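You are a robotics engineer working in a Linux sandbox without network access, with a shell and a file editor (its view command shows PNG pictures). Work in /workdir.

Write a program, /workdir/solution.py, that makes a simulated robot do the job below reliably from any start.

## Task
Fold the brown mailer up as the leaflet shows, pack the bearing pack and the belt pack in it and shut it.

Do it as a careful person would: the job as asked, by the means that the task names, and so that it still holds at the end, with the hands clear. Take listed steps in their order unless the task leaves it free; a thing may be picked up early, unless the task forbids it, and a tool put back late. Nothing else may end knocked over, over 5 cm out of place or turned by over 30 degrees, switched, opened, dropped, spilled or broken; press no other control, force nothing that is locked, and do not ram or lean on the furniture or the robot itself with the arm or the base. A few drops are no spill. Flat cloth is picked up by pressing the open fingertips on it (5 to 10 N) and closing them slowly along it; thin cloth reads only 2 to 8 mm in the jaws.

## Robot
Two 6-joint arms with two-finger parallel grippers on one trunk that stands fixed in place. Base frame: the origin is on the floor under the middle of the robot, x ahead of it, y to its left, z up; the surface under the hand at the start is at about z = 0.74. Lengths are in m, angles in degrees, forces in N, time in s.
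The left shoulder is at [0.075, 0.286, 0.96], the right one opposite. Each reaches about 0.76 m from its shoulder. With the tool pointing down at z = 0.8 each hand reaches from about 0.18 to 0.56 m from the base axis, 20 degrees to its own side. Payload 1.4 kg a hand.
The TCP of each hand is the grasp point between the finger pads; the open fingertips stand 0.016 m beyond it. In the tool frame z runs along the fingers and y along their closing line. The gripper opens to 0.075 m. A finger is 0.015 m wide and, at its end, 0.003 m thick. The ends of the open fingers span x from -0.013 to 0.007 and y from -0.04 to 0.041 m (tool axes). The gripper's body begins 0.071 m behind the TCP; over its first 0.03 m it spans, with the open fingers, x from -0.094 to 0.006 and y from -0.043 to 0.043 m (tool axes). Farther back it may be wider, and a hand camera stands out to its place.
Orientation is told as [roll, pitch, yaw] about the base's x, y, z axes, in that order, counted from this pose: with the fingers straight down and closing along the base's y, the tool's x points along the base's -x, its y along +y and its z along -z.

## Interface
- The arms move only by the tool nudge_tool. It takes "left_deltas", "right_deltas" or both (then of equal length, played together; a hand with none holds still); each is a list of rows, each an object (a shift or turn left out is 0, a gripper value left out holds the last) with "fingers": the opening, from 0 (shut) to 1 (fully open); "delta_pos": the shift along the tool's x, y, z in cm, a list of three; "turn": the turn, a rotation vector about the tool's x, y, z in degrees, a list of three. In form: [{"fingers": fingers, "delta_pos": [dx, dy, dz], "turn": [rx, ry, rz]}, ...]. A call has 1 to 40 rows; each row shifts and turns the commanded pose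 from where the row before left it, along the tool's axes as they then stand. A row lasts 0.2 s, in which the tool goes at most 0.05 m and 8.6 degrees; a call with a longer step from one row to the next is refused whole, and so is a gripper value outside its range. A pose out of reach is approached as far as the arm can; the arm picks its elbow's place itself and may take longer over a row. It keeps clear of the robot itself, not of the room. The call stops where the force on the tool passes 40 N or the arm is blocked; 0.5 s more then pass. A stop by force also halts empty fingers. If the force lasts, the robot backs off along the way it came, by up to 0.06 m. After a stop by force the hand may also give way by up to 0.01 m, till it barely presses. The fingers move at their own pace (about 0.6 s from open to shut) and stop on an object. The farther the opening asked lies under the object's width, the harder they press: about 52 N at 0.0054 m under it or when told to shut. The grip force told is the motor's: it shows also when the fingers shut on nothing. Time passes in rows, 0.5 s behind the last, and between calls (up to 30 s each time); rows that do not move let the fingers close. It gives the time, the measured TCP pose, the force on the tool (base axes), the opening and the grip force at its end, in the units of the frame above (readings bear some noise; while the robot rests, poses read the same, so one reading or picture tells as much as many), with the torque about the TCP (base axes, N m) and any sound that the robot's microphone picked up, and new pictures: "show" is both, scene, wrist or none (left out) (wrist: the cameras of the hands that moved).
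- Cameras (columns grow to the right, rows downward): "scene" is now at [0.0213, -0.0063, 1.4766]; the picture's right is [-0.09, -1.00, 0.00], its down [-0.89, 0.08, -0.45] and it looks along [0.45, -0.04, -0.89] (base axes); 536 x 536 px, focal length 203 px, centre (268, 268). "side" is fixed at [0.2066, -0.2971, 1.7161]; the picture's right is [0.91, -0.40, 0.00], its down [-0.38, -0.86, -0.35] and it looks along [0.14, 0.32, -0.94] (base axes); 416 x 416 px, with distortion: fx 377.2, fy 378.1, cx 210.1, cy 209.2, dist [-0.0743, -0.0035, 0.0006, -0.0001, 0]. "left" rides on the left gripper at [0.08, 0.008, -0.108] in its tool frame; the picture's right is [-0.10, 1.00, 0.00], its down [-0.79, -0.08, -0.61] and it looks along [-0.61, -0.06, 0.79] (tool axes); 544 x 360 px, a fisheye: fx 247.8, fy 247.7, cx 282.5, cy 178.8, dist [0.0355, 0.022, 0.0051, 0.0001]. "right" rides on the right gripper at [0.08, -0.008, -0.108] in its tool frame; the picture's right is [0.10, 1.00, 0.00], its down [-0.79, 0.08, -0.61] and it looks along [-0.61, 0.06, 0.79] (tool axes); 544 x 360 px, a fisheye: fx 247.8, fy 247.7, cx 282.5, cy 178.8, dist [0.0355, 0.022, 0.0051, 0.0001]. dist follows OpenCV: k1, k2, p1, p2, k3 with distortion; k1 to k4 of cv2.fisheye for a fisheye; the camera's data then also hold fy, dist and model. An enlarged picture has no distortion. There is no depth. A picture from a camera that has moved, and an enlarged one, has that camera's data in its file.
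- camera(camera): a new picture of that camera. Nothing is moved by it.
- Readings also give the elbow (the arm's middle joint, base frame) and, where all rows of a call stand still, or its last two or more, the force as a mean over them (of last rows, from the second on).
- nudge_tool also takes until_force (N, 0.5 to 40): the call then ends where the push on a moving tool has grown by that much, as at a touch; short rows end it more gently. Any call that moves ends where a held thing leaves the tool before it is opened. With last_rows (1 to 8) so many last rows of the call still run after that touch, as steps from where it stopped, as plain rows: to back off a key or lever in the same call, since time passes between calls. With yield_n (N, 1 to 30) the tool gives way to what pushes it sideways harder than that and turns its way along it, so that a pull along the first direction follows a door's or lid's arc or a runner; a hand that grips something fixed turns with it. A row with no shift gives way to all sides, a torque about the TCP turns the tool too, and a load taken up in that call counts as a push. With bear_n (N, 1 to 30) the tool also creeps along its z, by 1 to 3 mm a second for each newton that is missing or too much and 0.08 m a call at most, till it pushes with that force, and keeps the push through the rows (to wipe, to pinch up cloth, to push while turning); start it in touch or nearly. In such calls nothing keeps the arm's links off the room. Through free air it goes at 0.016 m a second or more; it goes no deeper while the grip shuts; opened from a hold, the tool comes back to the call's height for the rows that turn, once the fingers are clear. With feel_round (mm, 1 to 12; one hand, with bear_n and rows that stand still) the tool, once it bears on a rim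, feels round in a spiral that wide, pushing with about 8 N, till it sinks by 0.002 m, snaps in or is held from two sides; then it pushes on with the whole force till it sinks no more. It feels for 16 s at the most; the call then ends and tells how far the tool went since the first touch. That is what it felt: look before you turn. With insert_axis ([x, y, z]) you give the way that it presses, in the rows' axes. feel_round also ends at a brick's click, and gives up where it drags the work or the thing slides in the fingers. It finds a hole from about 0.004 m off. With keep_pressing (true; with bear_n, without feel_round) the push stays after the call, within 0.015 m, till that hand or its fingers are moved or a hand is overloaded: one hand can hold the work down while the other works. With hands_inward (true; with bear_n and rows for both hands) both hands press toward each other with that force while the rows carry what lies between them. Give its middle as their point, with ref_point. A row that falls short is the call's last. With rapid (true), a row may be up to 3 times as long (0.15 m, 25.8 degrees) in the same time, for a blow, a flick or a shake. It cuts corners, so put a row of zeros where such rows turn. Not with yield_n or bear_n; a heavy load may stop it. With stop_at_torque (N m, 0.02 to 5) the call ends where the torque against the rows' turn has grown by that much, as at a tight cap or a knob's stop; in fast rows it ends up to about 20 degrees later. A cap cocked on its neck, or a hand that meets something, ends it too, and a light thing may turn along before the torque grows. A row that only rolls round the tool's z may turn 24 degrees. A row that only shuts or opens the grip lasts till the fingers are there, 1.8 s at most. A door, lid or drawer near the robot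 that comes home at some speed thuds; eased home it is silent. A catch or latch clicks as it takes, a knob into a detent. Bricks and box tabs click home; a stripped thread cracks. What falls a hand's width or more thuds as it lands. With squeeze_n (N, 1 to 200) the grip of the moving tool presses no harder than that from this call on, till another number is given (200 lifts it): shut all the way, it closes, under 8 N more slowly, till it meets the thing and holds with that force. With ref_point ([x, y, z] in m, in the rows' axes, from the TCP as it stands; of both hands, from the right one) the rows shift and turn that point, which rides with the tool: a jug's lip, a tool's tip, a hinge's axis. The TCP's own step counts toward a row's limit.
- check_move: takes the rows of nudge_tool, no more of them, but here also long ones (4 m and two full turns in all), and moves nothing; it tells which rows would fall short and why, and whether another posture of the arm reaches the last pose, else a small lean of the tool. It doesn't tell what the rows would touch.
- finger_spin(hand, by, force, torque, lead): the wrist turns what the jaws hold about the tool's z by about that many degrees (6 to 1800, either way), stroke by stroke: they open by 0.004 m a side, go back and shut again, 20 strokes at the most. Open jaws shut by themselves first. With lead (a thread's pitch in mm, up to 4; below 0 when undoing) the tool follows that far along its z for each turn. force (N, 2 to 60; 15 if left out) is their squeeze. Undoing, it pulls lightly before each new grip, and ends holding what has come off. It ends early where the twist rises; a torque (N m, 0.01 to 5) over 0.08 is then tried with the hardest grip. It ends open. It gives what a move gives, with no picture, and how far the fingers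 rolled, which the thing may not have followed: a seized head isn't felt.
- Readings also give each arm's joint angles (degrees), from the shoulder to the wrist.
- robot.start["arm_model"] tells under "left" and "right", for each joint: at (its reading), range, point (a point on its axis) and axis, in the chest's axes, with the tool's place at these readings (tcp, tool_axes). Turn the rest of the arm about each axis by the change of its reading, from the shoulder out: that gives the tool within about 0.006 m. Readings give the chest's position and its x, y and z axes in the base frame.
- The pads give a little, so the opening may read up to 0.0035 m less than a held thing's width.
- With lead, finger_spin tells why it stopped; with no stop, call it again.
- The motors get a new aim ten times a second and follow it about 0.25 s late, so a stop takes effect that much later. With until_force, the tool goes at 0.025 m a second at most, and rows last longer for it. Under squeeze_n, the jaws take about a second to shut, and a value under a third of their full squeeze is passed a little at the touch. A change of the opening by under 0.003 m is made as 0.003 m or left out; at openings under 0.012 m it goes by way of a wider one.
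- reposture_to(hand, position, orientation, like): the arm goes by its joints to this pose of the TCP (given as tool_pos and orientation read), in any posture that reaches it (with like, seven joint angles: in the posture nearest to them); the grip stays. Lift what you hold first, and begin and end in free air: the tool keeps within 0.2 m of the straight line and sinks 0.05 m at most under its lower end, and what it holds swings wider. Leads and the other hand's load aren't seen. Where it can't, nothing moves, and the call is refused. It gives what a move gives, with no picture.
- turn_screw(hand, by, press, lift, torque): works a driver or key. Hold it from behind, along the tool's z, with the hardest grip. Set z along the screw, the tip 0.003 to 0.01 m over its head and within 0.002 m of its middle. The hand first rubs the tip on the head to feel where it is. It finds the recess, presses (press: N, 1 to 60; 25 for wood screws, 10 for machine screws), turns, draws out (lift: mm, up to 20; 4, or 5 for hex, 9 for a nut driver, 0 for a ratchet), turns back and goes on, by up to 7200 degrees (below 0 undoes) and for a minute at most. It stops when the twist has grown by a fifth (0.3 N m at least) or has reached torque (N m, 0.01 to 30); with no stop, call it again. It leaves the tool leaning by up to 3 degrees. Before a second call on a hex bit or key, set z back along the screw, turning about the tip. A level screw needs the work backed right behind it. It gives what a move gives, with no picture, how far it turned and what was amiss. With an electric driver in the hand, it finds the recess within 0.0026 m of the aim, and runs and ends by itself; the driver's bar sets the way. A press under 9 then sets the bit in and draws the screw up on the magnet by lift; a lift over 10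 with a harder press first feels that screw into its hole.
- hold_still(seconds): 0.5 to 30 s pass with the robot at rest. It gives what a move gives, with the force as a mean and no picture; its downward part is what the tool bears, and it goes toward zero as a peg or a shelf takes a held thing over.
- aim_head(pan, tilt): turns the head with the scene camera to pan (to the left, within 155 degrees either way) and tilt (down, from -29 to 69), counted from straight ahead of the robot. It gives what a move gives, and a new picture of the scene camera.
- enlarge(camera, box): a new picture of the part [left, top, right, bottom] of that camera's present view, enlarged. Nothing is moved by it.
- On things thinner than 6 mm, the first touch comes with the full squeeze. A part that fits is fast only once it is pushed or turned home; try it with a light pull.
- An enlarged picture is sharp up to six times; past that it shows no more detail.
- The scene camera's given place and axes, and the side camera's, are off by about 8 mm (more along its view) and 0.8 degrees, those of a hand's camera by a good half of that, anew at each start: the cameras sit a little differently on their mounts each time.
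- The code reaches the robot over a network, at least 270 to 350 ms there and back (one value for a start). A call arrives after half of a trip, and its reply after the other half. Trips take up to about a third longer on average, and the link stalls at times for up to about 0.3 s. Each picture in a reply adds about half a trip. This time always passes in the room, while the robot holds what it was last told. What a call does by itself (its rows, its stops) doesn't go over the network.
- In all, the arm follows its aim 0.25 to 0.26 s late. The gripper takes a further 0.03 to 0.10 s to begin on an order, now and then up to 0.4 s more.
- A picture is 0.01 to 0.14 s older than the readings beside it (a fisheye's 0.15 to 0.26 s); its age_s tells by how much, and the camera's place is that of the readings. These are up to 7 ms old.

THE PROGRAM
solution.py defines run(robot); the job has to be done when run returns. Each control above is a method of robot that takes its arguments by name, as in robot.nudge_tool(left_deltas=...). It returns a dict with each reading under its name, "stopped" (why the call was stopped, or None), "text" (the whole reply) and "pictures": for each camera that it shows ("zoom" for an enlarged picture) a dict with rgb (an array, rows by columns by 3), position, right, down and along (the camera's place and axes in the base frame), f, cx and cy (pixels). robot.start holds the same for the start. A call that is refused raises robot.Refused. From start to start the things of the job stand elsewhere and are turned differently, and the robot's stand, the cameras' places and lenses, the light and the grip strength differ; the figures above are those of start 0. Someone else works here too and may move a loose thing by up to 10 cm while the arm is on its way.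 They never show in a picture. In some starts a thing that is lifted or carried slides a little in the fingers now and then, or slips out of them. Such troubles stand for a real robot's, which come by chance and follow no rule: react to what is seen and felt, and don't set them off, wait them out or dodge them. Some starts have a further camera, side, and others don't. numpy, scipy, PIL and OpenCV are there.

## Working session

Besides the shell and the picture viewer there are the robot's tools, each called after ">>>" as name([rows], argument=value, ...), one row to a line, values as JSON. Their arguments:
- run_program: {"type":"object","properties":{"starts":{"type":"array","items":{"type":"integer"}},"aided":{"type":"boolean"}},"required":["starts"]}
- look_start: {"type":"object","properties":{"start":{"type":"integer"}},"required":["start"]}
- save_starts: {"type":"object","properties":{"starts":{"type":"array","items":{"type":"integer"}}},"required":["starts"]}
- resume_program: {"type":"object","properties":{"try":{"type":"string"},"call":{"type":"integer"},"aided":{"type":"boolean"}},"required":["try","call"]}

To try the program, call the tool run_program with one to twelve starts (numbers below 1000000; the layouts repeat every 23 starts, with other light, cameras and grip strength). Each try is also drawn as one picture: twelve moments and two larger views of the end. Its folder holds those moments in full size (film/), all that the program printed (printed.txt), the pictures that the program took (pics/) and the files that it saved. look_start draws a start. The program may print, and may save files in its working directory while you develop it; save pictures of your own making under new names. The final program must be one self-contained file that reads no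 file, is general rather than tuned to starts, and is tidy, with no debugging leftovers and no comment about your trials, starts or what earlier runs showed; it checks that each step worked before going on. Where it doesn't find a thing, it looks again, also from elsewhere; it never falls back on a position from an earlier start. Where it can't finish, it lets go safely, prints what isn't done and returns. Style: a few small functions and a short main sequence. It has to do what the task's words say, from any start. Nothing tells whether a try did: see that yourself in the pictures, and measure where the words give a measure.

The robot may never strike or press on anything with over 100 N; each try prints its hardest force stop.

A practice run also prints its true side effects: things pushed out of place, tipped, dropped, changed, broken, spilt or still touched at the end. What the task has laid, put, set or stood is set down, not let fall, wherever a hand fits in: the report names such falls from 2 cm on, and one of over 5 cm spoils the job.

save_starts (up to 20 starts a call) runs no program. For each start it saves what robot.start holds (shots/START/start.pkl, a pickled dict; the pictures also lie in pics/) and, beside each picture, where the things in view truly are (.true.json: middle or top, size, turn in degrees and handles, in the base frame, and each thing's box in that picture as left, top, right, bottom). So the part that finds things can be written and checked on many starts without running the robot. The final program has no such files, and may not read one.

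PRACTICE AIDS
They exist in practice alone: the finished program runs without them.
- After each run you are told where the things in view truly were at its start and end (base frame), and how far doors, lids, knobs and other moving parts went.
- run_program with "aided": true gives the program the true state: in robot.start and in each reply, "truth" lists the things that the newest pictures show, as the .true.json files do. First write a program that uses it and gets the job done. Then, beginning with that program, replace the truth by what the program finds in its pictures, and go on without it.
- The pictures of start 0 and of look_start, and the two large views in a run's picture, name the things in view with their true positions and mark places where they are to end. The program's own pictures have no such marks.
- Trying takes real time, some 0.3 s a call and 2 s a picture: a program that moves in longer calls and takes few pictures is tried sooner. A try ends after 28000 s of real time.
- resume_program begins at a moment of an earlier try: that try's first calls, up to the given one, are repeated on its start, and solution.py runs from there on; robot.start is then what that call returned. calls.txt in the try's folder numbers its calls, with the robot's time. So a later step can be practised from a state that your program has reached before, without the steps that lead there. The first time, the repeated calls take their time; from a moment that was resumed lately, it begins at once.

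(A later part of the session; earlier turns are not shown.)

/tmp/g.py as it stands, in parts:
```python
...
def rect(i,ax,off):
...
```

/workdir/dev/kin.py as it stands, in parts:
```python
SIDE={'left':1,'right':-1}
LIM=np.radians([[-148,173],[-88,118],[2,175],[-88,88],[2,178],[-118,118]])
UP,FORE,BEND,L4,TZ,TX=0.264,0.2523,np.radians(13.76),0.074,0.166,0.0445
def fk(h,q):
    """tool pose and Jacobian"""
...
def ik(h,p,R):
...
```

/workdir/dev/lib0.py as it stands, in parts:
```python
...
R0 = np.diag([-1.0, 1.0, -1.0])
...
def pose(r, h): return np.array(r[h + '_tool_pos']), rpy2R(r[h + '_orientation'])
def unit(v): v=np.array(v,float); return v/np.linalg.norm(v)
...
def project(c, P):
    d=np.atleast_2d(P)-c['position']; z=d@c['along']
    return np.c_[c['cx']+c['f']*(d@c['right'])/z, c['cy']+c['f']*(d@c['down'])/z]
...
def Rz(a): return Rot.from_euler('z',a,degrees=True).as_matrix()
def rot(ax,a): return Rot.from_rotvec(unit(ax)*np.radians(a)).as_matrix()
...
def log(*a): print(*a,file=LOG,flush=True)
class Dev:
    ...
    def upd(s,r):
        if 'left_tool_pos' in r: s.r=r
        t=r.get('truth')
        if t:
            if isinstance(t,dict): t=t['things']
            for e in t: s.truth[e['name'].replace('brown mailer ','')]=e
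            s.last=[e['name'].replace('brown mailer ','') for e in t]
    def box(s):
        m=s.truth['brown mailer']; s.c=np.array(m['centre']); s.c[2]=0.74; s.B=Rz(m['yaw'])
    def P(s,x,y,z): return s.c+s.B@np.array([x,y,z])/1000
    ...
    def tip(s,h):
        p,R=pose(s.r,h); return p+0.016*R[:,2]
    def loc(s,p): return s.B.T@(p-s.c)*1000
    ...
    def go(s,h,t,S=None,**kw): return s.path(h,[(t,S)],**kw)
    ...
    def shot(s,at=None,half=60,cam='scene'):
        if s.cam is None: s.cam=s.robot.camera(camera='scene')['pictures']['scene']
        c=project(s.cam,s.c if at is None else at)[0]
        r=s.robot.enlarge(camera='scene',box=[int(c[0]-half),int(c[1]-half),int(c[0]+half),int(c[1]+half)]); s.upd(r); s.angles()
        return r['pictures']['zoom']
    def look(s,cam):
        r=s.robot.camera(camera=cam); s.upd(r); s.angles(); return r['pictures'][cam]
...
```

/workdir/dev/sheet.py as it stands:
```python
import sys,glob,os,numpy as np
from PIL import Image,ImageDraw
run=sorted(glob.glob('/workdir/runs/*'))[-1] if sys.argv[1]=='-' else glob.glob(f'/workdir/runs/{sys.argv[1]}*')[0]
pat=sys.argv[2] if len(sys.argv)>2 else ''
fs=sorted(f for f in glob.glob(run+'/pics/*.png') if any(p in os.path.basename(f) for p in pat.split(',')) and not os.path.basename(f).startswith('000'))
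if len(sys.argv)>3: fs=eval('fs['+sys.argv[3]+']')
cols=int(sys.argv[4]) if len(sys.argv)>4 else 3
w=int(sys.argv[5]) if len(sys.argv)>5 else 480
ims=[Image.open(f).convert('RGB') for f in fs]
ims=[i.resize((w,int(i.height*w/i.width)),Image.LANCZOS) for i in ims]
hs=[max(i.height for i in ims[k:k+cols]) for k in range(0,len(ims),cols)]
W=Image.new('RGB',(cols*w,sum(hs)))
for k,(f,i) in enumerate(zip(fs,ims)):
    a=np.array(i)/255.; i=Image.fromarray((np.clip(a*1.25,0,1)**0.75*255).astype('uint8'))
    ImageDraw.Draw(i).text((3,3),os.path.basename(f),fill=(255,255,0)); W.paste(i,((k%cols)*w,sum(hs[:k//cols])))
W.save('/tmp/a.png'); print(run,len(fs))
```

```bash
cd /workdir; sed -i 's/0.074,0.166,0.0445/0.074,0.1663,0.044/' dev/kin.py; cat > dev/e2.py <<'EOF'
def run(robot):
    d=Dev(robot); d.box(); rng=np.random.default_rng(int(abs(d.c[0])*1e4)); D=[]
    def rec(h,tag,pic=None):
        r=d.r; D.append(dict(h=h,tag=tag,cmd=d.cmd[h],meas=pose(r,h),F=r.get(h+'_mean force',r[h+'_force']),T=r[h+'_ft_torque'],q=r[h+'_joint angles'],pic=pic,open=r[h+'_opening']))
    def ok(h,t,S):
        q=ik(h,t-0.016*S[:,2],S); return np.all(q>LIM[:,0]+0.15) and np.all(q<LIM[:,1]-0.15) and q[2]>0.7
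    for h in SIDE:
        d.go(h,np.array([0.25,0.33*SIDE[h],0.95]),R0)
    Z=[d.shot(d.P(0,70,0),95)]
    for x in (-110,110):
        for y in (-20,170): Z.append(d.shot(d.P(x,y,0),55))
    for h in SIDE:
        sd=SIDE[h]
        for i in range(9):
            while True:
                t=d.P(-sd*rng.uniform(0,130),rng.uniform(-100,80),rng.uniform(30,140))
                S=rot([rng.normal(),rng.normal(),0],rng.uniform(0,30))@Rz(-sd*rng.uniform(-30,90))@R0
                if ok(h,t,S): break
            d.go(h,t,S,tail=3); rec(h,'big',d.look(h))
            for k in range(2):
                t2=t+rng.normal(size=3)*0.012; S2=rot(rng.normal(size=3),4)@S
                if t2[2]>0.765 and ok(h,t2,S2): d.go(h,t2,S2,tail=3); rec(h,'small',d.look(h) if k==1 and i%2 else None)
        d.go(h,np.array([0.25,0.33*SIDE[h],0.95]),R0)
    pickle.dump((D,Z,d.truth),open('data.pkl','wb'))
EOF
cat dev/lib0.py dev/kin.py dev/e2.py > solution.py
```

```text
(no output)
```

>>> run_program(starts=[21,18], aided=true)

```text
start 21: the program ran to its end; ended at 126 s after 81 calls; force stops 0; side effects: none; picture: runs/007_start21/film.png
truly, at the start (base frame, m): brown mailer middle [0.459, 0.015, 0.741], turned -99.0 degrees; bearing pack middle [0.484, 0.314, 0.748], turned -34.0 degrees; brown mailer inside top [0.463, 0.014, 0.743], turned -99.0 degrees; belt pack middle [0.551, -0.329, 0.748], turned 99.0 degrees; brown mailer left front ear middle [0.398, 0.134, 0.741], turned to -0.0 degrees (shut 90.0, open 0.0); brown mailer front wall middle [0.379, 0.028, 0.741], turned to 0.0 degrees (shut 90.0, open 0.0); brown mailer right front ear middle [0.363, -0.079, 0.741], turned to -0.0 degrees (shut 90.0, open 0.0); brown mailer left outer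 wall middle [0.478, 0.131, 0.741], turned to -0.0 degrees (shut 90.0, open 0.0); brown mailer left wall top middle [0.484, 0.163, 0.741], turned to 0.0 degrees (shut 90.0, open 0.0); brown mailer left inner wall middle [0.489, 0.194, 0.741], turned to 0.0 degrees (shut 90.0, open 0.0); brown mailer right wall top middle [0.435, -0.133, 0.741], turned to 0.0 degrees (shut 90.0, open 0.0); brown mailer right inner wall middle [0.43, -0.165, 0.741], turned to 0.0 degrees (shut 90.0, open 0.0); brown mailer right outer wall middle [0.44, -0.101, 0.741], turned to -0.0 degrees (shut 90.0, open 0.0); brown mailer left back ear middle [0.556, 0.108, 0.741], turned to 0.0 degrees (shut 90.0, open 0.0); brown mailer right back ear middle [0.521, -0.105, 0.741], turned to 0.0 degrees (shut 90.0, open 0.0); brown mailer back wall middle [0.54, 0.002, 0.741], turned to -0.0 degrees (shut 90.0, open 0.0)
truly, at the end (base frame, m): brown mailer middle [0.459, 0.015, 0.741], turned -99.0 degrees; bearing pack middle [0.484, 0.314, 0.748], turned -34.0 degrees; brown mailer inside top [0.463, 0.014, 0.743], turned -99.0 degrees; belt pack middle [0.551, -0.329, 0.748], turned 99.0 degrees; brown mailer right inner wall middle [0.43, -0.165, 0.741], turned to 0.0 degrees (shut 90.0, open 0.0); silicone sock middle [0.423, 0.498, 0.75], turned -90.0 degrees; brown mailer left front ear middle [0.398, 0.134, 0.741], turned to -0.0 degrees (shut 90.0, open 0.0); brown mailer right wall top middle [0.435, -0.133, 0.741], turned to 0.0 degrees (shut 90.0, open 0.0); brown mailer right front ear middle [0.363, -0.079, 0.741], turned to -0.0 degrees (shut 90.0, open 0.0); brown mailer left inner wall middle [0.489, 0.194, 0.741], turned to 0.0 degrees (shut 90.0, open 0.0); brown mailer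 left wall top middle [0.484, 0.163, 0.741], turned to 0.0 degrees (shut 90.0, open 0.0); brown mailer right outer wall middle [0.44, -0.101, 0.741], turned to -0.0 degrees (shut 90.0, open 0.0); brown mailer left outer wall middle [0.478, 0.131, 0.741], turned to -0.0 degrees (shut 90.0, open 0.0); brown mailer front wall middle [0.379, 0.028, 0.741], turned to 0.0 degrees (shut 90.0, open 0.0); brown mailer right back ear middle [0.521, -0.105, 0.741], turned to 0.0 degrees (shut 90.0, open 0.0); brown mailer left back ear middle [0.556, 0.108, 0.741], turned to 0.0 degrees (shut 90.0, open 0.0)
truly, parts that move: brown mailer left front ear turns from 90 (shut) to 0 (open) degrees: -0 at the start, -0 to -0 on the way, -0 at the end; brown mailer front wall turns from 90 (shut) to 0 (open) degrees: 0 at the start, 0 to 0 on the way, 0 at the end; brown mailer right front ear turns from 90 (shut) to 0 (open) degrees: -0 at the start, -0 to -0 on the way, -0 at the end; brown mailer left outer wall turns from 90 (shut) to 0 (open) degrees: -0 at the start, -0 to -0 on the way, -0 at the end; brown mailer left wall top turns from 90 (shut) to 0 (open) degrees: 0 at the start, 0 to 0 on the way, 0 at the end; brown mailer left inner wall turns from 90 (shut) to 0 (open) degrees: 0 at the start, 0 to 0 on the way, 0 at the end; brown mailer right wall top turns from 90 (shut) to 0 (open) degrees: 0 at the start, 0 to 0 on the way, 0 at the end; brown mailer right inner wall turns from 90 (shut) to 0 (open) degrees: 0 at the start, 0 to 0 on the way, 0 at the end

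start 18: the program ran to its end; ended at 139 s after 89 calls; force stops 0; side effects: none; picture: runs/007_start18/film.png
truly, at the start (base frame, m): brown mailer middle [0.366, -0.065, 0.741], turned -76.0 degrees; bearing pack middle [0.406, 0.293, 0.748], turned -88.0 degrees; brown mailer inside top [0.37, -0.064, 0.743], turned -76.0 degrees; belt pack middle [0.432, -0.354, 0.748], turned -7.0 degrees; brown mailer left front ear middle [0.262, 0.02, 0.741], turned to -0.0 degrees (shut 90.0, open 0.0); brown mailer left wall top middle [0.33, 0.081, 0.741], turned to 0.0 degrees (shut 90.0, open 0.0); brown mailer left outer wall middle [0.338, 0.049, 0.741], turned to -0.0 degrees (shut 90.0, open 0.0); brown mailer left inner wall middle [0.322, 0.111, 0.741], turned to 0.0 degrees (shut 90.0, open 0.0); brown mailer front wall middle [0.288, -0.084, 0.741], turned to 0.0 degrees (shut 90.0, open 0.0); brown mailer left back ear middle [0.418, 0.06, 0.741], turned to 0.0 degrees (shut 90.0, open 0.0); brown mailer right front ear middle [0.315, -0.189, 0.741], turned to -0.0 degrees (shut 90.0, open 0.0); brown mailer back wall middle [0.446, -0.045, 0.741], turned to -0.0 degrees (shut 90.0, open 0.0); brown mailer right outer wall middle [0.395, -0.179, 0.741], turned to -0.0 degrees (shut 90.0, open 0.0); brown mailer right wall top middle [0.403, -0.21, 0.741], turned to 0.0 degrees (shut 90.0, open 0.0); brown mailer left lid wing middle [0.499, 0.07, 0.741], turned to 0.0 degrees (shut 90.0, open 0.0); brown mailer right inner wall middle [0.411, -0.241, 0.741], turned to 0.0 degrees (shut 90.0, open 0.0)
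truly, at the end (base frame, m): brown mailer middle [0.366, -0.065, 0.741], turned -76.0 degrees; bearing pack middle [0.406, 0.293, 0.748], turned -88.0 degrees; brown mailer inside top [0.37, -0.064, 0.743], turned -76.0 degrees; belt pack middle [0.432, -0.354, 0.748], turned -7.0 degrees; brown mailer right front ear middle [0.315, -0.189, 0.741], turned to -0.0 degrees (shut 90.0, open 0.0); silicone sock middle [0.323, 0.498, 0.75], turned -90.0 degrees; brown mailer right inner wall middle [0.411, -0.241, 0.741], turned to 0.0 degrees (shut 90.0, open 0.0); brown mailer right wall top middle [0.403, -0.21, 0.741], turned to 0.0 degrees (shut 90.0, open 0.0); brown mailer right outer wall middle [0.395, -0.179, 0.741], turned to -0.0 degrees (shut 90.0, open 0.0); brown mailer left inner wall middle [0.322, 0.111, 0.741], turned to 0.0 degrees (shut 90.0, open 0.0); brown mailer front wall middle [0.288, -0.084, 0.741], turned to 0.0 degrees (shut 90.0, open 0.0); brown mailer left wall top middle [0.33, 0.081, 0.741], turned to 0.0 degrees (shut 90.0, open 0.0); brown mailer right back ear middle [0.47, -0.15, 0.741], turned to 0.0 degrees (shut 90.0, open 0.0); brown mailer left outer wall middle [0.338, 0.049, 0.741], turned to -0.0 degrees (shut 90.0, open 0.0); scrap tray middle [0.563, 0.368, 0.751], turned -90.0 degrees; brown mailer left front ear middle [0.262, 0.02, 0.741], turned to -0.0 degrees (shut 90.0, open 0.0)
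truly, parts that move: brown mailer left front ear turns from 90 (shut) to 0 (open) degrees: -0 at the start, -0 to -0 on the way, -0 at the end; brown mailer left wall top turns from 90 (shut) to 0 (open) degrees: 0 at the start, 0 to 0 on the way, 0 at the end; brown mailer left outer wall turns from 90 (shut) to 0 (open) degrees: -0 at the start, -0 to -0 on the way, -0 at the end; brown mailer left inner wall turns from 90 (shut) to 0 (open) degrees: 0 at the start, 0 to 0 on the way, 0 at the end; brown mailer front wall turns from 90 (shut) to 0 (open) degrees: 0 at the start, 0 to 0 on the way, 0 at the end; brown mailer left back ear turns from 90 (shut) to 0 (open) degrees: 0 at the start, 0 to 0 on the way, 0 at the end; brown mailer right front ear turns from 90 (shut) to 0 (open) degrees: -0 at the start, -0 to -0 on the way, -0 at the end; brown mailer back wall turns from 90 (shut) to 0 (open) degrees: -0 at the start, -0 to -0 on the way, -0 at the end
```

```bash
cd /workdir; cat > /tmp/k.py <<'EOF'
import os; os.chdir('/tmp')
exec(open('/workdir/dev/lib0.py').read()); exec(open('/workdir/dev/kin.py').read())
import matplotlib; matplotlib.use('Agg'); import matplotlib.pyplot as plt
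EOF
python3 -c "import matplotlib; print('mpl')"; python3 -c "import mujoco"; pip list 2>/dev/null | head -30
cat > /tmp/k.py <<'EOF'
import os; os.chdir('/tmp')
exec(open('/workdir/dev/lib0.py').read()); exec(open('/workdir/dev/kin.py').read())
for s in (21,18):
    D,Z,T=pickle.load(open(f'/workdir/runs/007_start{s}/data.pkl','rb'))
    for h in SIDE:
        E=[];TAU=[];MV=[];prev=None
        for d in D:
            if d['h']!=h: continue
            qc=ik(h,*d['cmd']); q=ik(h,*d['meas']); J=fk(h,q)[2]
            E.append(qc-q); TAU.append(-J.T@np.r_[d['F'],d['T']]); MV.append(qc-prev if prev is not None else 0*qc); prev=q
        E,TAU,MV=map(np.array,(E,TAU,MV))
        print(s,h)
        for j in range(6):
            A=np.c_[E[:,j],np.ones(len(E))]; k=np.linalg.lstsq(A,TAU[:,j],rcond=None)[0]
            pos=MV[:,j]>0.04; neg=MV[:,j]<-0.04
            print(' J',j+1,'Kp,b',k.round(2),'res',(A@k-TAU[:,j]).std().round(2),'err+ deg',np.degrees(E[pos,j]).mean().round(2),np.degrees(E[pos,j]).std().round(2),'err-',np.degrees(E[neg,j]).mean().round(2),np.degrees(E[neg,j]).std().round(2))
EOF
python3 /tmp/k.py
```

```text
21 left
 J 1 Kp,b [26.76 -0.18] res 0.47 err+ deg 0.11 0.21 err- -0.22 0.22
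 J 2 Kp,b [-29.05  -0.42] res 0.62 err+ deg 1.49 0.51 err- -1.11 0.66
 J 3 Kp,b [104.08   0.76] res 1.41 err+ deg 0.28 0.73 err- -1.34 0.89
 J 4 Kp,b [-70.38   0.17] res 1.56 err+ deg 0.97 0.64 err- -0.59 0.58
 J 5 Kp,b [-1.06  0.02] res 0.11 err+ deg 0.77 0.16 err- -0.86 0.16
 J 6 Kp,b [8.56 0.03] res 0.16 err+ deg 0.62 0.1 err- -0.81 0.12
21 right
 J 1 Kp,b [41.76  0.16] res 0.5 err+ deg 0.07 0.01 err- -0.1 0.21
 J 2 Kp,b [-35.01  -0.51] res 0.61 err+ deg 1.48 0.39 err- -1.77 0.22
 J 3 Kp,b [132.52   0.74] res 1.28 err+ deg 0.7 0.26 err- -1.1 0.57
 J 4 Kp,b [-76.96   0.59] res 1.79 err+ deg 0.81 0.33 err- -0.51 0.39
 J 5 Kp,b [ 3.8  -0.04] res 0.12 err+ deg 0.85 0.21 err- -0.81 0.35
 J 6 Kp,b [ 7.23 -0.04] res 0.17 err+ deg 0.78 0.15 err- -0.61 0.1
18 left
 J 1 Kp,b [42.81  0.08] res 0.41 err+ deg -0.01 0.19 err- -0.03 0.22
 J 2 Kp,b [-18.58  -0.36] res 0.8 err+ deg 1.42 0.2 err- -1.71 0.19
 J 3 Kp,b [125.34   0.52] res 1.02 err+ deg 0.6 0.43 err- -0.93 0.66
 J 4 Kp,b [-77.22  -0.1 ] res 1.46 err+ deg 0.82 0.36 err- -0.68 0.3
 J 5 Kp,b [ 7.08 -0.06] res 0.18 err+ deg 0.87 0.11 err- -0.84 0.15
 J 6 Kp,b [ 8.99 -0.03] res 0.19 err+ deg 0.84 0.13 err- -0.71 0.09
18 right
 J 1 Kp,b [35.45 -0.01] res 0.26 err+ deg 0.35 0.08 err- -0.23 0.1
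 J 2 Kp,b [-19.35  -0.28] res 0.8 err+ deg 1.06 0.19 err- -1.24 0.4
 J 3 Kp,b [112.38   0.1 ] res 0.85 err+ deg 0.72 0.45 err- -1.08 0.27
 J 4 Kp,b [-64.97  -0.12] res 1.22 err+ deg 0.73 0.18 err- -0.69 0.35
 J 5 Kp,b [ 3.26 -0.03] res 0.14 err+ deg 0.75 0.12 err- -0.85 0.06
 J 6 Kp,b [ 4.51 -0.01] res 0.16 err+ deg 0.79 0.14 err- -0.67 0.11Traceback (most recent call last):
  File "<string>", line 1, in <module>
    import matplotlib; print('mpl')
    ^^^^^^^^^^^^^^^^^
ModuleNotFoundError: No module named 'matplotlib'
```

```bash
cd /workdir; cat > /tmp/k.py <<'EOF'
import os; os.chdir('/tmp')
exec(open('/workdir/dev/lib0.py').read()); exec(open('/workdir/dev/kin.py').read())
for s in (21,18):
    D,Z,T=pickle.load(open(f'/workdir/runs/007_start{s}/data.pkl','rb'))
    for h in SIDE:
      for name in ['full','lin','damp.05','damp.1','w.2','w.1']:
        A=[];b=[]
        for d in D:
            if d['h']!=h: continue
            qc=ik(h,*d['cmd']); q=ik(h,*d['meas']); J=fk(h,q)[2]
            if name=='full': M=np.linalg.inv(J.T)[:3]
            elif name=='lin': M=np.linalg.pinv(J[:3].T)
            elif name[0]=='d': M=(np.linalg.inv(J@J.T+float(name[4:])**2*np.eye(6))@J)[:3]
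            else:
                W=np.diag([1,1,1]+[float(name[1:])]*3); Jw=W@J; M=(np.linalg.inv(Jw@Jw.T+0.02**2*np.eye(6))@Jw)[:3]
            A.append(np.c_[-M*(qc-q),-M[:,1:4]]); b.append(d['F'])
        A=np.vstack(A); b=np.concatenate(b); k=np.linalg.lstsq(A,b,rcond=None)[0]
        print(s,h,name,k.round(1),(A@k-b).std().round(2),b.std().round(2))
EOF
python3 /tmp/k.py
```

```text
21 left full [38.7 60.8  1.4 16.3 24.6 10.7 -0.2 -0.1  0. ] 1.73 5.11
21 left lin [ -1.6  28.1 210.8  24.1 -31.5 339.4  -0.9   2.6  -1.1] 3.09 5.11
21 left damp.05 [39.6 71.5  8.2 24.9 27.7 10.3 -0.3 -0.2 -0.1] 1.9 5.11
21 left damp.1 [38.2 79.6 42.4 30.3 34.2 12.5 -0.2  0.1 -0.1] 2.32 5.11
21 left w.2 [43.6 66.3  3.1 22.5 23.   9.6 -0.6 -0.5 -0.5] 1.78 5.11
21 left w.1 [50.5 69.8 11.8 28.7 13.5  8.8 -1.4 -1.1 -1.3] 1.92 5.11
21 right full [ 36.9  55.2  15.5  -1.3 -19.6   6.3   0.2   0.2   0.1] 1.63 5.25
21 right lin [ 57.   27.8 266.7  59.8  25.   29.1  -1.3   3.4  -2.3] 2.78 5.25
21 right damp.05 [ 37.1  67.8  25.7   6.6 -15.6   6.1   0.3   0.2   0.1] 1.64 5.25
21 right damp.1 [ 40.9  78.7  65.9  16.1 -15.    8.    0.2   0.2  -0.1] 2.04 5.25
21 right w.2 [ 35.7  61.3  18.8   3.8 -12.3   4.9   0.4   0.3   0.3] 1.6 5.25
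21 right w.1 [36.9 67.3 26.9 12.8 -0.8  3.6  0.5  0.3  0.3] 1.7 5.25
18 left full [45.9 46.8 33.7  1.9  8.3  6.5 -0.2  0.  -0. ] 0.84 4.54
18 left lin [ 42.7  30.4 194.7   5.    5.4 202.   -0.3   0.9  -0.1] 2.35 4.54
18 left damp.05 [47.4 53.5 42.3  5.2  9.6  7.  -0.2  0.1 -0. ] 0.87 4.54
18 left damp.1 [51.9 64.9 67.1 13.4 11.3  8.6 -0.2  0.1 -0.1] 1.22 4.54
18 left w.2 [46.4 49.7 37.1  3.7  9.5  7.1 -0.2  0.  -0. ] 0.84 4.54
18 left w.1 [47.8 53.1 43.4  7.6 12.9  8.7 -0.3 -0.1 -0.2] 0.92 4.54
18 right full [ 45.7  47.9  35.3   8.4 -14.    8.1   0.2   0.2   0.3] 0.84 3.84
18 right lin [ 36.6  35.1 204.8  47.3 -15.1  24.4  -2.6   3.5  -3.7] 1.72 3.84
18 right damp.05 [ 47.   52.5  42.4   9.5 -12.8   8.3   0.2   0.2   0.3] 0.87 3.84
18 right damp.1 [ 50.8  62.7  62.6  12.2 -10.6   9.    0.1   0.1   0.2] 1.06 3.84
18 right w.2 [ 45.6  49.6  38.3   9.  -12.6   8.2   0.1   0.1   0.1] 0.85 3.84
18 right w.1 [ 45.   51.4  43.8   9.9 -11.7   8.2  -0.5  -0.4  -0.4] 0.88 3.84
```

```bash
cd /workdir
cat > /tmp/k.py <<'EOF'
import os; os.chdir('/tmp')
exec(open('/workdir/dev/lib0.py').read()); exec(open('/workdir/dev/kin.py').read())
D,Z,T=pickle.load(open(f'/workdir/runs/007_start21/data.pkl','rb'))
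m=T['brown mailer']; c=np.array(m['centre']); c[2]=0.743; B=Rz(m['yaw'])
s=3.6
xx,yy=np.meshgrid(np.arange(-240*s,240*s)/s,np.arange(290*s,-135*s,-1)/s)
P=c+np.stack([xx,yy,0*xx],-1).reshape(-1,3)@B.T/1000
out=None
for z in Z:
    uv=project(z,P).reshape(xx.shape+(2,)).astype('float32')-0.5
    im=cv2.remap(z['rgb'],uv[...,0],uv[...,1],cv2.INTER_CUBIC)
    ok=(uv>2).all(-1)&(uv<533).all(-1)
    if out is None: out=im
    else: out[ok]=im[ok]
np.save('/tmp/rect.npy',out)
cv2.imwrite('/tmp/a.png',(np.clip(out/255*1.3,0,1)*255).astype('uint8')[...,::-1])
EOF
python3 /tmp/k.py
```

```text
(no output)
```

View /tmp/a.png

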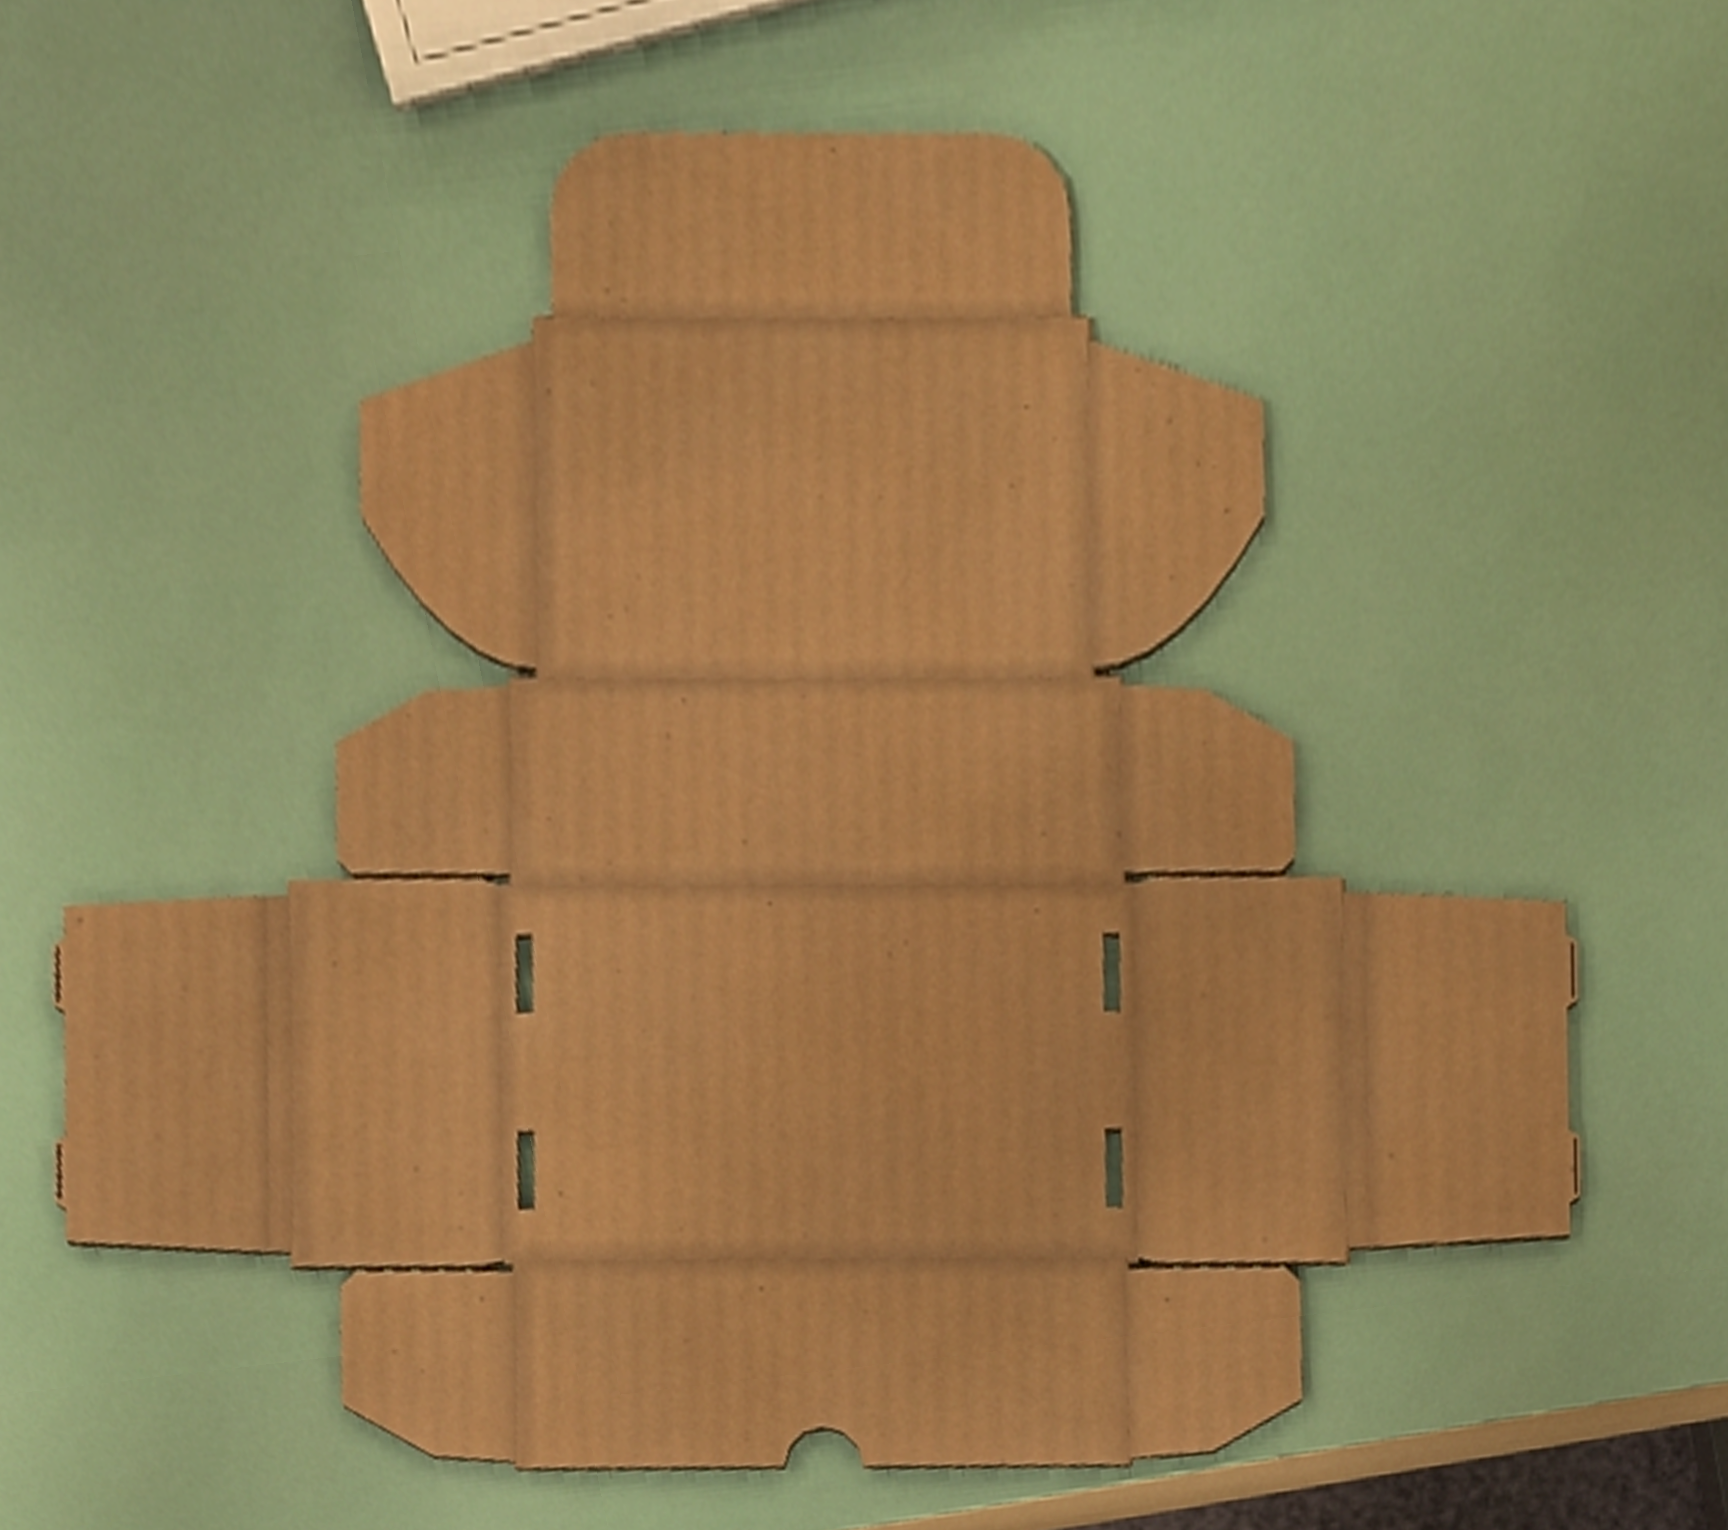

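```bash
cd /workdir
cat > dev/lib1.py <<'EOF'
import re
KP=np.array([60,60,50,10,10,10.])
FRIC=np.radians([0.15,1.3,0.85,0.7,0.8,0.72])
TIP=0.016
def tipfk(h,q):
    p,R,J=fk(h,q); J=J.copy(); J[:3]+=np.cross(J[3:].T,TIP*R[:,2]).T
    return p+TIP*R[:,2],R,J
def tipik(h,t,R): return ik(h,t-TIP*R[:,2],R)
class D2(Dev):
    def __init__(s,robot):
        Dev.__init__(s,robot)
        s.des={h:(s.tip(h),pose(s.r,h)[1],np.zeros(3)) for h in SIDE}
        s.off={h:np.zeros(6) for h in SIDE}
        s.fp={h:FRIC.copy() for h in SIDE}; s.fn={h:-FRIC.copy() for h in SIDE}
    def q(s,h): return ik(h,*pose(s.r,h))
    def plan(s,h,wps,step,ang):
        t,R,F=s.des[h]; out=[]
        for w in wps:
            t2=np.array(w[0]) if w[0] is not None else t; R2=w[1] if len(w)>1 and w[1] is not None else R
            F2=np.array(w[2],float) if len(w)>2 and w[2] is not None else np.zeros(3)
            rv=Rot.from_matrix(R.T@R2).as_rotvec()
            n=max(1,int(np.ceil(max(np.linalg.norm(t2-t)/step,np.degrees(np.linalg.norm(rv))/ang,np.linalg.norm(F2-F)/3))))
            for i in range(1,n+1):
                u=i/n; out.append((t+(t2-t)*u,R@Rot.from_rotvec(rv*u).as_matrix(),F+(F2-F)*u,w[3] if len(w)>3 else None))
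            t,R,F=t2,R2,F2
        return out
    def move(s,step=0.03,ang=5.5,tail=1,learn=False,quiet=False,opts={},**hands):
        plans={h:s.plan(h,w,step,ang) for h,w in hands.items()}
        n=max(len(p) for p in plans.values())+tail
        rows={};states={};moved={}
        for h,pl in plans.items():
            pl+= [pl[-1]]*(n-len(pl)); a=s.q(h); off=s.off[h].copy(); p,R=s.cmd[h]; rows[h]=[];states[h]=[]; run=np.zeros(6)
            for t,S,F,f in pl:
                q=tipik(h,t,S)
                if not (np.all(q>LIM[:,0]+0.03) and np.all(q<LIM[:,1]-0.03)): raise ValueError(f'unreachable {h} {s.loc(t)} {np.degrees(q)}')
                dq=q-a; go=np.abs(dq)>np.radians(0.12)
                off=np.where(go,np.where(dq>0,s.fp[h],s.fn[h]),off); a=np.where(go,q,a)
                run=np.where(go,np.where(run*dq>0,run+dq,dq),run)
                p2,R2,_=fk(h,q+off+tipfk(h,q)[2][:3].T@F/KP)
                dp=R.T@(p2-p); rv=Rot.from_matrix(R.T@R2).as_rotvec()
                k=max(1,np.linalg.norm(dp)/0.049,np.linalg.norm(rv)/np.radians(8.5)); dp/=k; rv/=k
                row={'delta_pos':(dp*100).tolist(),'turn':np.degrees(rv).tolist()}
                if f is not None: row['fingers']=f
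                p=p+R@dp; R=R@Rot.from_rotvec(rv).as_matrix()
                rows[h].append(row); states[h].append(((p,R),(t,S,F),off.copy()))
            moved[h]=run
        for k in range(0,n,40):
            r=s.robot.nudge_tool(**{h+'_deltas':rows[h][k:k+40] for h in rows},**opts); s.upd(r)
            i=min(n,k+40)-1
            if r['stopped']:
                m=re.search(r'row (\d+)',r['stopped']); i=k+int(m.group(1))-1 if m else i
            for h in rows:
                prev=states[h][i-1][0][0] if i else s.cmd[h][0]
                s.cmd[h],s.des[h],s.off[h]=states[h][i]
                if r['stopped']:
                    p,R=s.cmd[h]; d=p-prev
                    if np.linalg.norm(d)>1e-6: u=unit(d); s.cmd[h]=(p+u*((pose(r,h)[0]-p)@u),R)
                    s.des[h]=(s.tip(h),s.des[h][1],np.zeros(3)); s.off[h]=np.clip(ik(h,*s.cmd[h])-s.q(h),s.fn[h],s.fp[h])
            if r['stopped']: break
        for h in rows:
            if learn and not r['stopped']:
                e=ik(h,*s.cmd[h])-s.q(h); big=np.abs(moved[h])>np.radians(1.5)
                s.fp[h]+=0.5*(e-s.fp[h])*(big&(moved[h]>0)); s.fn[h]+=0.5*(e-s.fn[h])*(big&(moved[h]<0))
            if not quiet: s.rep2(h)
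        return r
    def rep2(s,h):
        r=s.r; e=Rot.from_matrix(pose(r,h)[1]@s.des[h][1].T).as_rotvec(degrees=True)
        extra=[l for l in r['text'].split('\n') if 'sound' in l or 'short' in l or 'heard' in l or 'click' in l]
        log(f"{r['t']:.0f} {h[0]} des",s.loc(s.des[h][0]).round(1),'err',(s.B.T@(s.tip(h)-s.des[h][0])*1000).round(1),'rot',(s.B.T@e).round(1),'F',(s.B.T@r[h+'_force']).round(1),'o',r[h+'_opening'],(r['stopped'] or '')[:40],extra or '')
    def to(s,h,t,S=None,F=None,f=None,**kw):
        return s.move(**{h:[(t,S,None if F is None else s.B@np.array(F,float),f)]},**kw)
    def fly(s,h,t,S=None,f=None,n=2,tol=0.002):
        s.to(h,t,S,f=f,learn=True,tail=2)
        for i in range(n):
            if np.linalg.norm(s.tip(h)-t)<tol: break
            s.to(h,t,S)
    def land(s,h,d=0.02,F=3):
        t=s.des[h][0].copy(); t[2]-=d
        s.to(h,t,step=0.005,opts=dict(until_force=F)); return s.tip(h)
EOF
cat > dev/e3.py <<'EOF'
def run(robot):
    d=D2(robot); d.box()
    L=d.F([0,0,-1],[-1,-0.3,0])
    d.fly('left',d.P(-20,0,60),L,f=0.8)
    d.fly('left',d.P(-20,0,20))
    t=d.land('left',0.03)
    d.to('left',t,F=[0,0,-15])
    R=d.F([-0.3,0,-1],[0,-1,0])
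    d.fly('right',d.P(235,0,80),R,f=0)
    d.fly('right',d.P(222,0,15))
    t=d.land('right',0.03); z=d.loc(t)[2]
    d.to('right',d.P(222,0,z),F=[0,0,-1])
    d.to('right',d.P(208,0,z),F=[-3,0,-1],step=0.005)
    d.to('right',d.P(206,0,z),F=[-6,0,-1],step=0.005)
    d.shot(d.P(150,0,0),50)
    for a in (5,10,15,20,30,40,50):
        a=np.radians(a)
        d.to('right',d.P(150+56*np.cos(a),0,z+56*np.sin(a)),F=[-6*np.cos(a),0,-6*np.sin(a)+1],step=0.005)
        d.look('right')
    d.shot(d.P(150,0,0),50)
EOF
cat dev/lib0.py dev/kin.py dev/lib1.py dev/e3.py > solution.py
```

```text
(no output)
```

>>> run_program(starts=[21], aided=true)

```text
start 21: the program ran to its end; ended at 41 s after 30 calls; force stops 0; side effects: spares box is still touched; picture: runs/008_start21/film.png
truly, at the start (base frame, m): brown mailer middle [0.459, 0.015, 0.741], turned -99.0 degrees; bearing pack middle [0.484, 0.314, 0.748], turned -34.0 degrees; brown mailer inside top [0.463, 0.014, 0.743], turned -99.0 degrees; belt pack middle [0.551, -0.329, 0.748], turned 99.0 degrees; brown mailer left front ear middle [0.398, 0.134, 0.741], turned to -0.0 degrees (shut 90.0, open 0.0); brown mailer front wall middle [0.379, 0.028, 0.741], turned to 0.0 degrees (shut 90.0, open 0.0); brown mailer right front ear middle [0.363, -0.079, 0.741], turned to -0.0 degrees (shut 90.0, open 0.0); brown mailer left outer wall middle [0.478, 0.131, 0.741], turned to -0.0 degrees (shut 90.0, open 0.0); brown mailer left wall top middle [0.484, 0.163, 0.741], turned to 0.0 degrees (shut 90.0, open 0.0); brown mailer left inner wall middle [0.489, 0.194, 0.741], turned to 0.0 degrees (shut 90.0, open 0.0); brown mailer right wall top middle [0.435, -0.133, 0.741], turned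 to 0.0 degrees (shut 90.0, open 0.0); brown mailer right inner wall middle [0.43, -0.165, 0.741], turned to 0.0 degrees (shut 90.0, open 0.0); brown mailer right outer wall middle [0.44, -0.101, 0.741], turned to -0.0 degrees (shut 90.0, open 0.0); brown mailer left back ear middle [0.556, 0.108, 0.741], turned to 0.0 degrees (shut 90.0, open 0.0); brown mailer right back ear middle [0.521, -0.105, 0.741], turned to 0.0 degrees (shut 90.0, open 0.0); brown mailer back wall middle [0.54, 0.002, 0.741], turned to -0.0 degrees (shut 90.0, open 0.0)
truly, at the end (base frame, m): brown mailer middle [0.459, 0.015, 0.741], turned -99.0 degrees; bearing pack middle [0.484, 0.314, 0.748], turned -34.0 degrees; brown mailer inside top [0.463, 0.014, 0.743], turned -99.0 degrees; belt pack middle [0.551, -0.329, 0.748], turned 99.0 degrees; brown mailer right inner wall middle [0.43, -0.165, 0.742], turned to -0.0 degrees (shut 90.0, open 0.0); brown mailer right wall top middle [0.435, -0.133, 0.742], turned to -0.0 degrees (shut 90.0, open 0.0); brown mailer right outer wall middle [0.441, -0.101, 0.742], turned to 0.0 degrees (shut 90.0, open 0.0); brown mailer back wall middle [0.54, 0.001, 0.742], turned to 0.0 degrees (shut 90.0, open 0.0); brown mailer left outer wall middle [0.478, 0.131, 0.742], turned to 0.0 degrees (shut 90.0, open 0.0); brown mailer front wall middle [0.379, 0.028, 0.742], turned to -0.0 degrees (shut 90.0, open 0.0); brown mailer left back ear middle [0.556, 0.108, 0.742], turned to 0.0 degrees (shut 90.0, open 0.0); brown mailer left front ear middle [0.398, 0.134, 0.742], turned to 0.0 degrees (shut 90.0, open 0.0); brown mailer right back ear middle [0.521, -0.105, 0.742], turned to 0.0 degrees (shut 90.0, open 0.0); brown mailer left wall top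 middle [0.484, 0.163, 0.742], turned to -0.0 degrees (shut 90.0, open 0.0); brown mailer right front ear middle [0.363, -0.079, 0.742], turned to 0.0 degrees (shut 90.0, open 0.0); brown mailer left inner wall middle [0.489, 0.194, 0.742], turned to -0.0 degrees (shut 90.0, open 0.0)
truly, parts that move: brown mailer left front ear turns from 90 (shut) to 0 (open) degrees: -0 at the start, -0 to -0 on the way, 0 at the end; brown mailer front wall turns from 90 (shut) to 0 (open) degrees: 0 at the start, 0 to 0 on the way, -0 at the end; brown mailer right front ear turns from 90 (shut) to 0 (open) degrees: -0 at the start, -0 to -0 on the way, 0 at the end; brown mailer left outer wall turns from 90 (shut) to 0 (open) degrees: -0 at the start, -0 to -0 on the way, 0 at the end; brown mailer left wall top turns from 90 (shut) to 0 (open) degrees: 0 at the start, 0 to 0 on the way, -0 at the end; brown mailer left inner wall turns from 90 (shut) to 0 (open) degrees: 0 at the start, 0 to 0 on the way, -0 at the end; brown mailer right wall top turns from 90 (shut) to 0 (open) degrees: 0 at the start, 0 to 0 on the way, -0 at the end; brown mailer right inner wall turns from 90 (shut) to 0 (open) degrees: 0 at the start, 0 to 0 on the way, -0 at the end
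```

```bash
cd /workdir; cat $(ls -d runs/* | tail -1)/log.txt; python3 dev/sheet.py - zoom,right ::2 3 400
```

```text
4 l des [-20.   0.  60.] err [-3.6  1.3 -1.6] rot [-0.  -0.   0.5] F [ -8.  -12.4  -0.7] o 0.0601  
6 l des [-20.   0.  60.] err [-1.1 -0.5  0.3] rot [-0.1  0.2  0. ] F [ -7.4 -12.4  -1. ] o 0.0601  
7 l des [-20.   0.  20.] err [ 0.2 -2.   0.2] rot [-0.5 -0.   0. ] F [0.6 0.6 2.8] o 0.0601  
9 l des [-20.7   0.7   6.2] err [0. 0. 0.] rot [0.3 0.3 0. ] F [-0.6 -0.6  1.3] o 0.0598 stopped in row 7 (left hand): the force  
12 l des [-20.7   0.7   6.2] err [ 0.1 -0.3 -5.2] rot [-0.2  0.   0.2] F [ 4.3  4.1 21.2] o 0.0598  
14 r des [235.   0.  80.] err [ 0.4 -1.3 -2.3] rot [-0.6 -0.3  0.1] F [ 0.8 -6.8  0.5] o 0.0  
16 r des [235.   0.  80.] err [ 0.  -0.8 -2.3] rot [-0.3 -0.2  0.1] F [-1.3  8.  -1. ] o 0.0  
17 r des [235.   0.  80.] err [ 0.  -0.9 -2.3] rot [-0.3 -0.2  0.1] F [-1.8  7.2 -0.7] o 0.0  
19 r des [222.   0.  15.] err [2.3 0.2 0.6] rot [ 0.1  0.  -0.1] F [0.2 1.5 3.7] o 0.0  
20 r des [222.   0.  15.] err [0.6 0.7 0.8] rot [ 0.1  0.1 -0.4] F [ 2.4 -4.9  1. ] o 0.0  
22 r des [222.3   0.8   5.9] err [0. 0. 0.] rot [ 0.4  0.1 -0.1] F [-0.5  0.3 -0.7] o 0.0 stopped in row 4 (right hand): the force 
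23 r des [222.    0.    5.9] err [ 0.9  1.2 -0.3] rot [ 0.4  0.1 -0.2] F [-0.1 -5.8  0.3] o 0.0  
25 r des [208.    0.    5.9] err [-8.3  6.5  6. ] rot [ 1.1  0.7 -0.7] F [ 2.4 -6.5  1.9] o 0.0  
26 r des [206.    0.    5.9] err [-18.2   6.7   8.2] rot [1.7 3.  0.2] F [ 0.6 -0.2  2.7] o 0.0  
   TRUTH [0. 0. 1.] -99.0 0 {}
28 r des [205.8   0.   10.8] err [-19.7   6.6   4. ] rot [1.6 3.5 0.3] F [ 1.3 -2.   0.1] o 0.0  
   TRUTH [0. 0. 1.] -99.0 0 {}
30 r des [205.1  -0.   15.6] err [-20.5   6.7   5.7] rot [1.9 3.6 0.6] F [-0.3  3.6 -2.8] o 0.0  
   TRUTH [0. 0. 1.] -99.0 0 {}
32 r des [204.1   0.   20.4] err [-19.    5.8   2.8] rot [1.6 3.6 0.6] F [ 0.2  2.3 -4.1] o 0.0  
   TRUTH [0. 0. 1.] -99.0 0 {}
33 r des [202.6  -0.   25. ] err [-19.9  11.5   4.1] rot [2.4 3.8 0.6] F [ 0.5  0.7 -4.4] o 0.0  
   TRUTH [0. 0. 1.] -99.0 0 {}
35 r des [198.5  -0.   33.9] err [-23.4   5.5   2.7] rot [1.4 3.7 0.2] F [ 1.1  0.3 -4.1] o 0.0  
   TRUTH [0. 0. 1.] -99.0 0 {}
37 r des [192.9   0.   41.9] err [-19.2   5.   -1.5] rot [1.  2.8 0.1] F [ 1.7 -0.7 -4.5] o 0.0  
   TRUTH [0. 0. 1.] -99.0 0 {}
39 r des [186.    0.   48.8] err [-13.2   2.7  -6.2] rot [ 0.4  1.6 -0.3] F [ 0.6 -0.4 -3.3] o 0.0  
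   TRUTH [0. 0. 1.] -99.0 0 {}
   TRUTH [0. 0. 1.] -99.0 0 {}
/workdir/runs/008_start21 5
```

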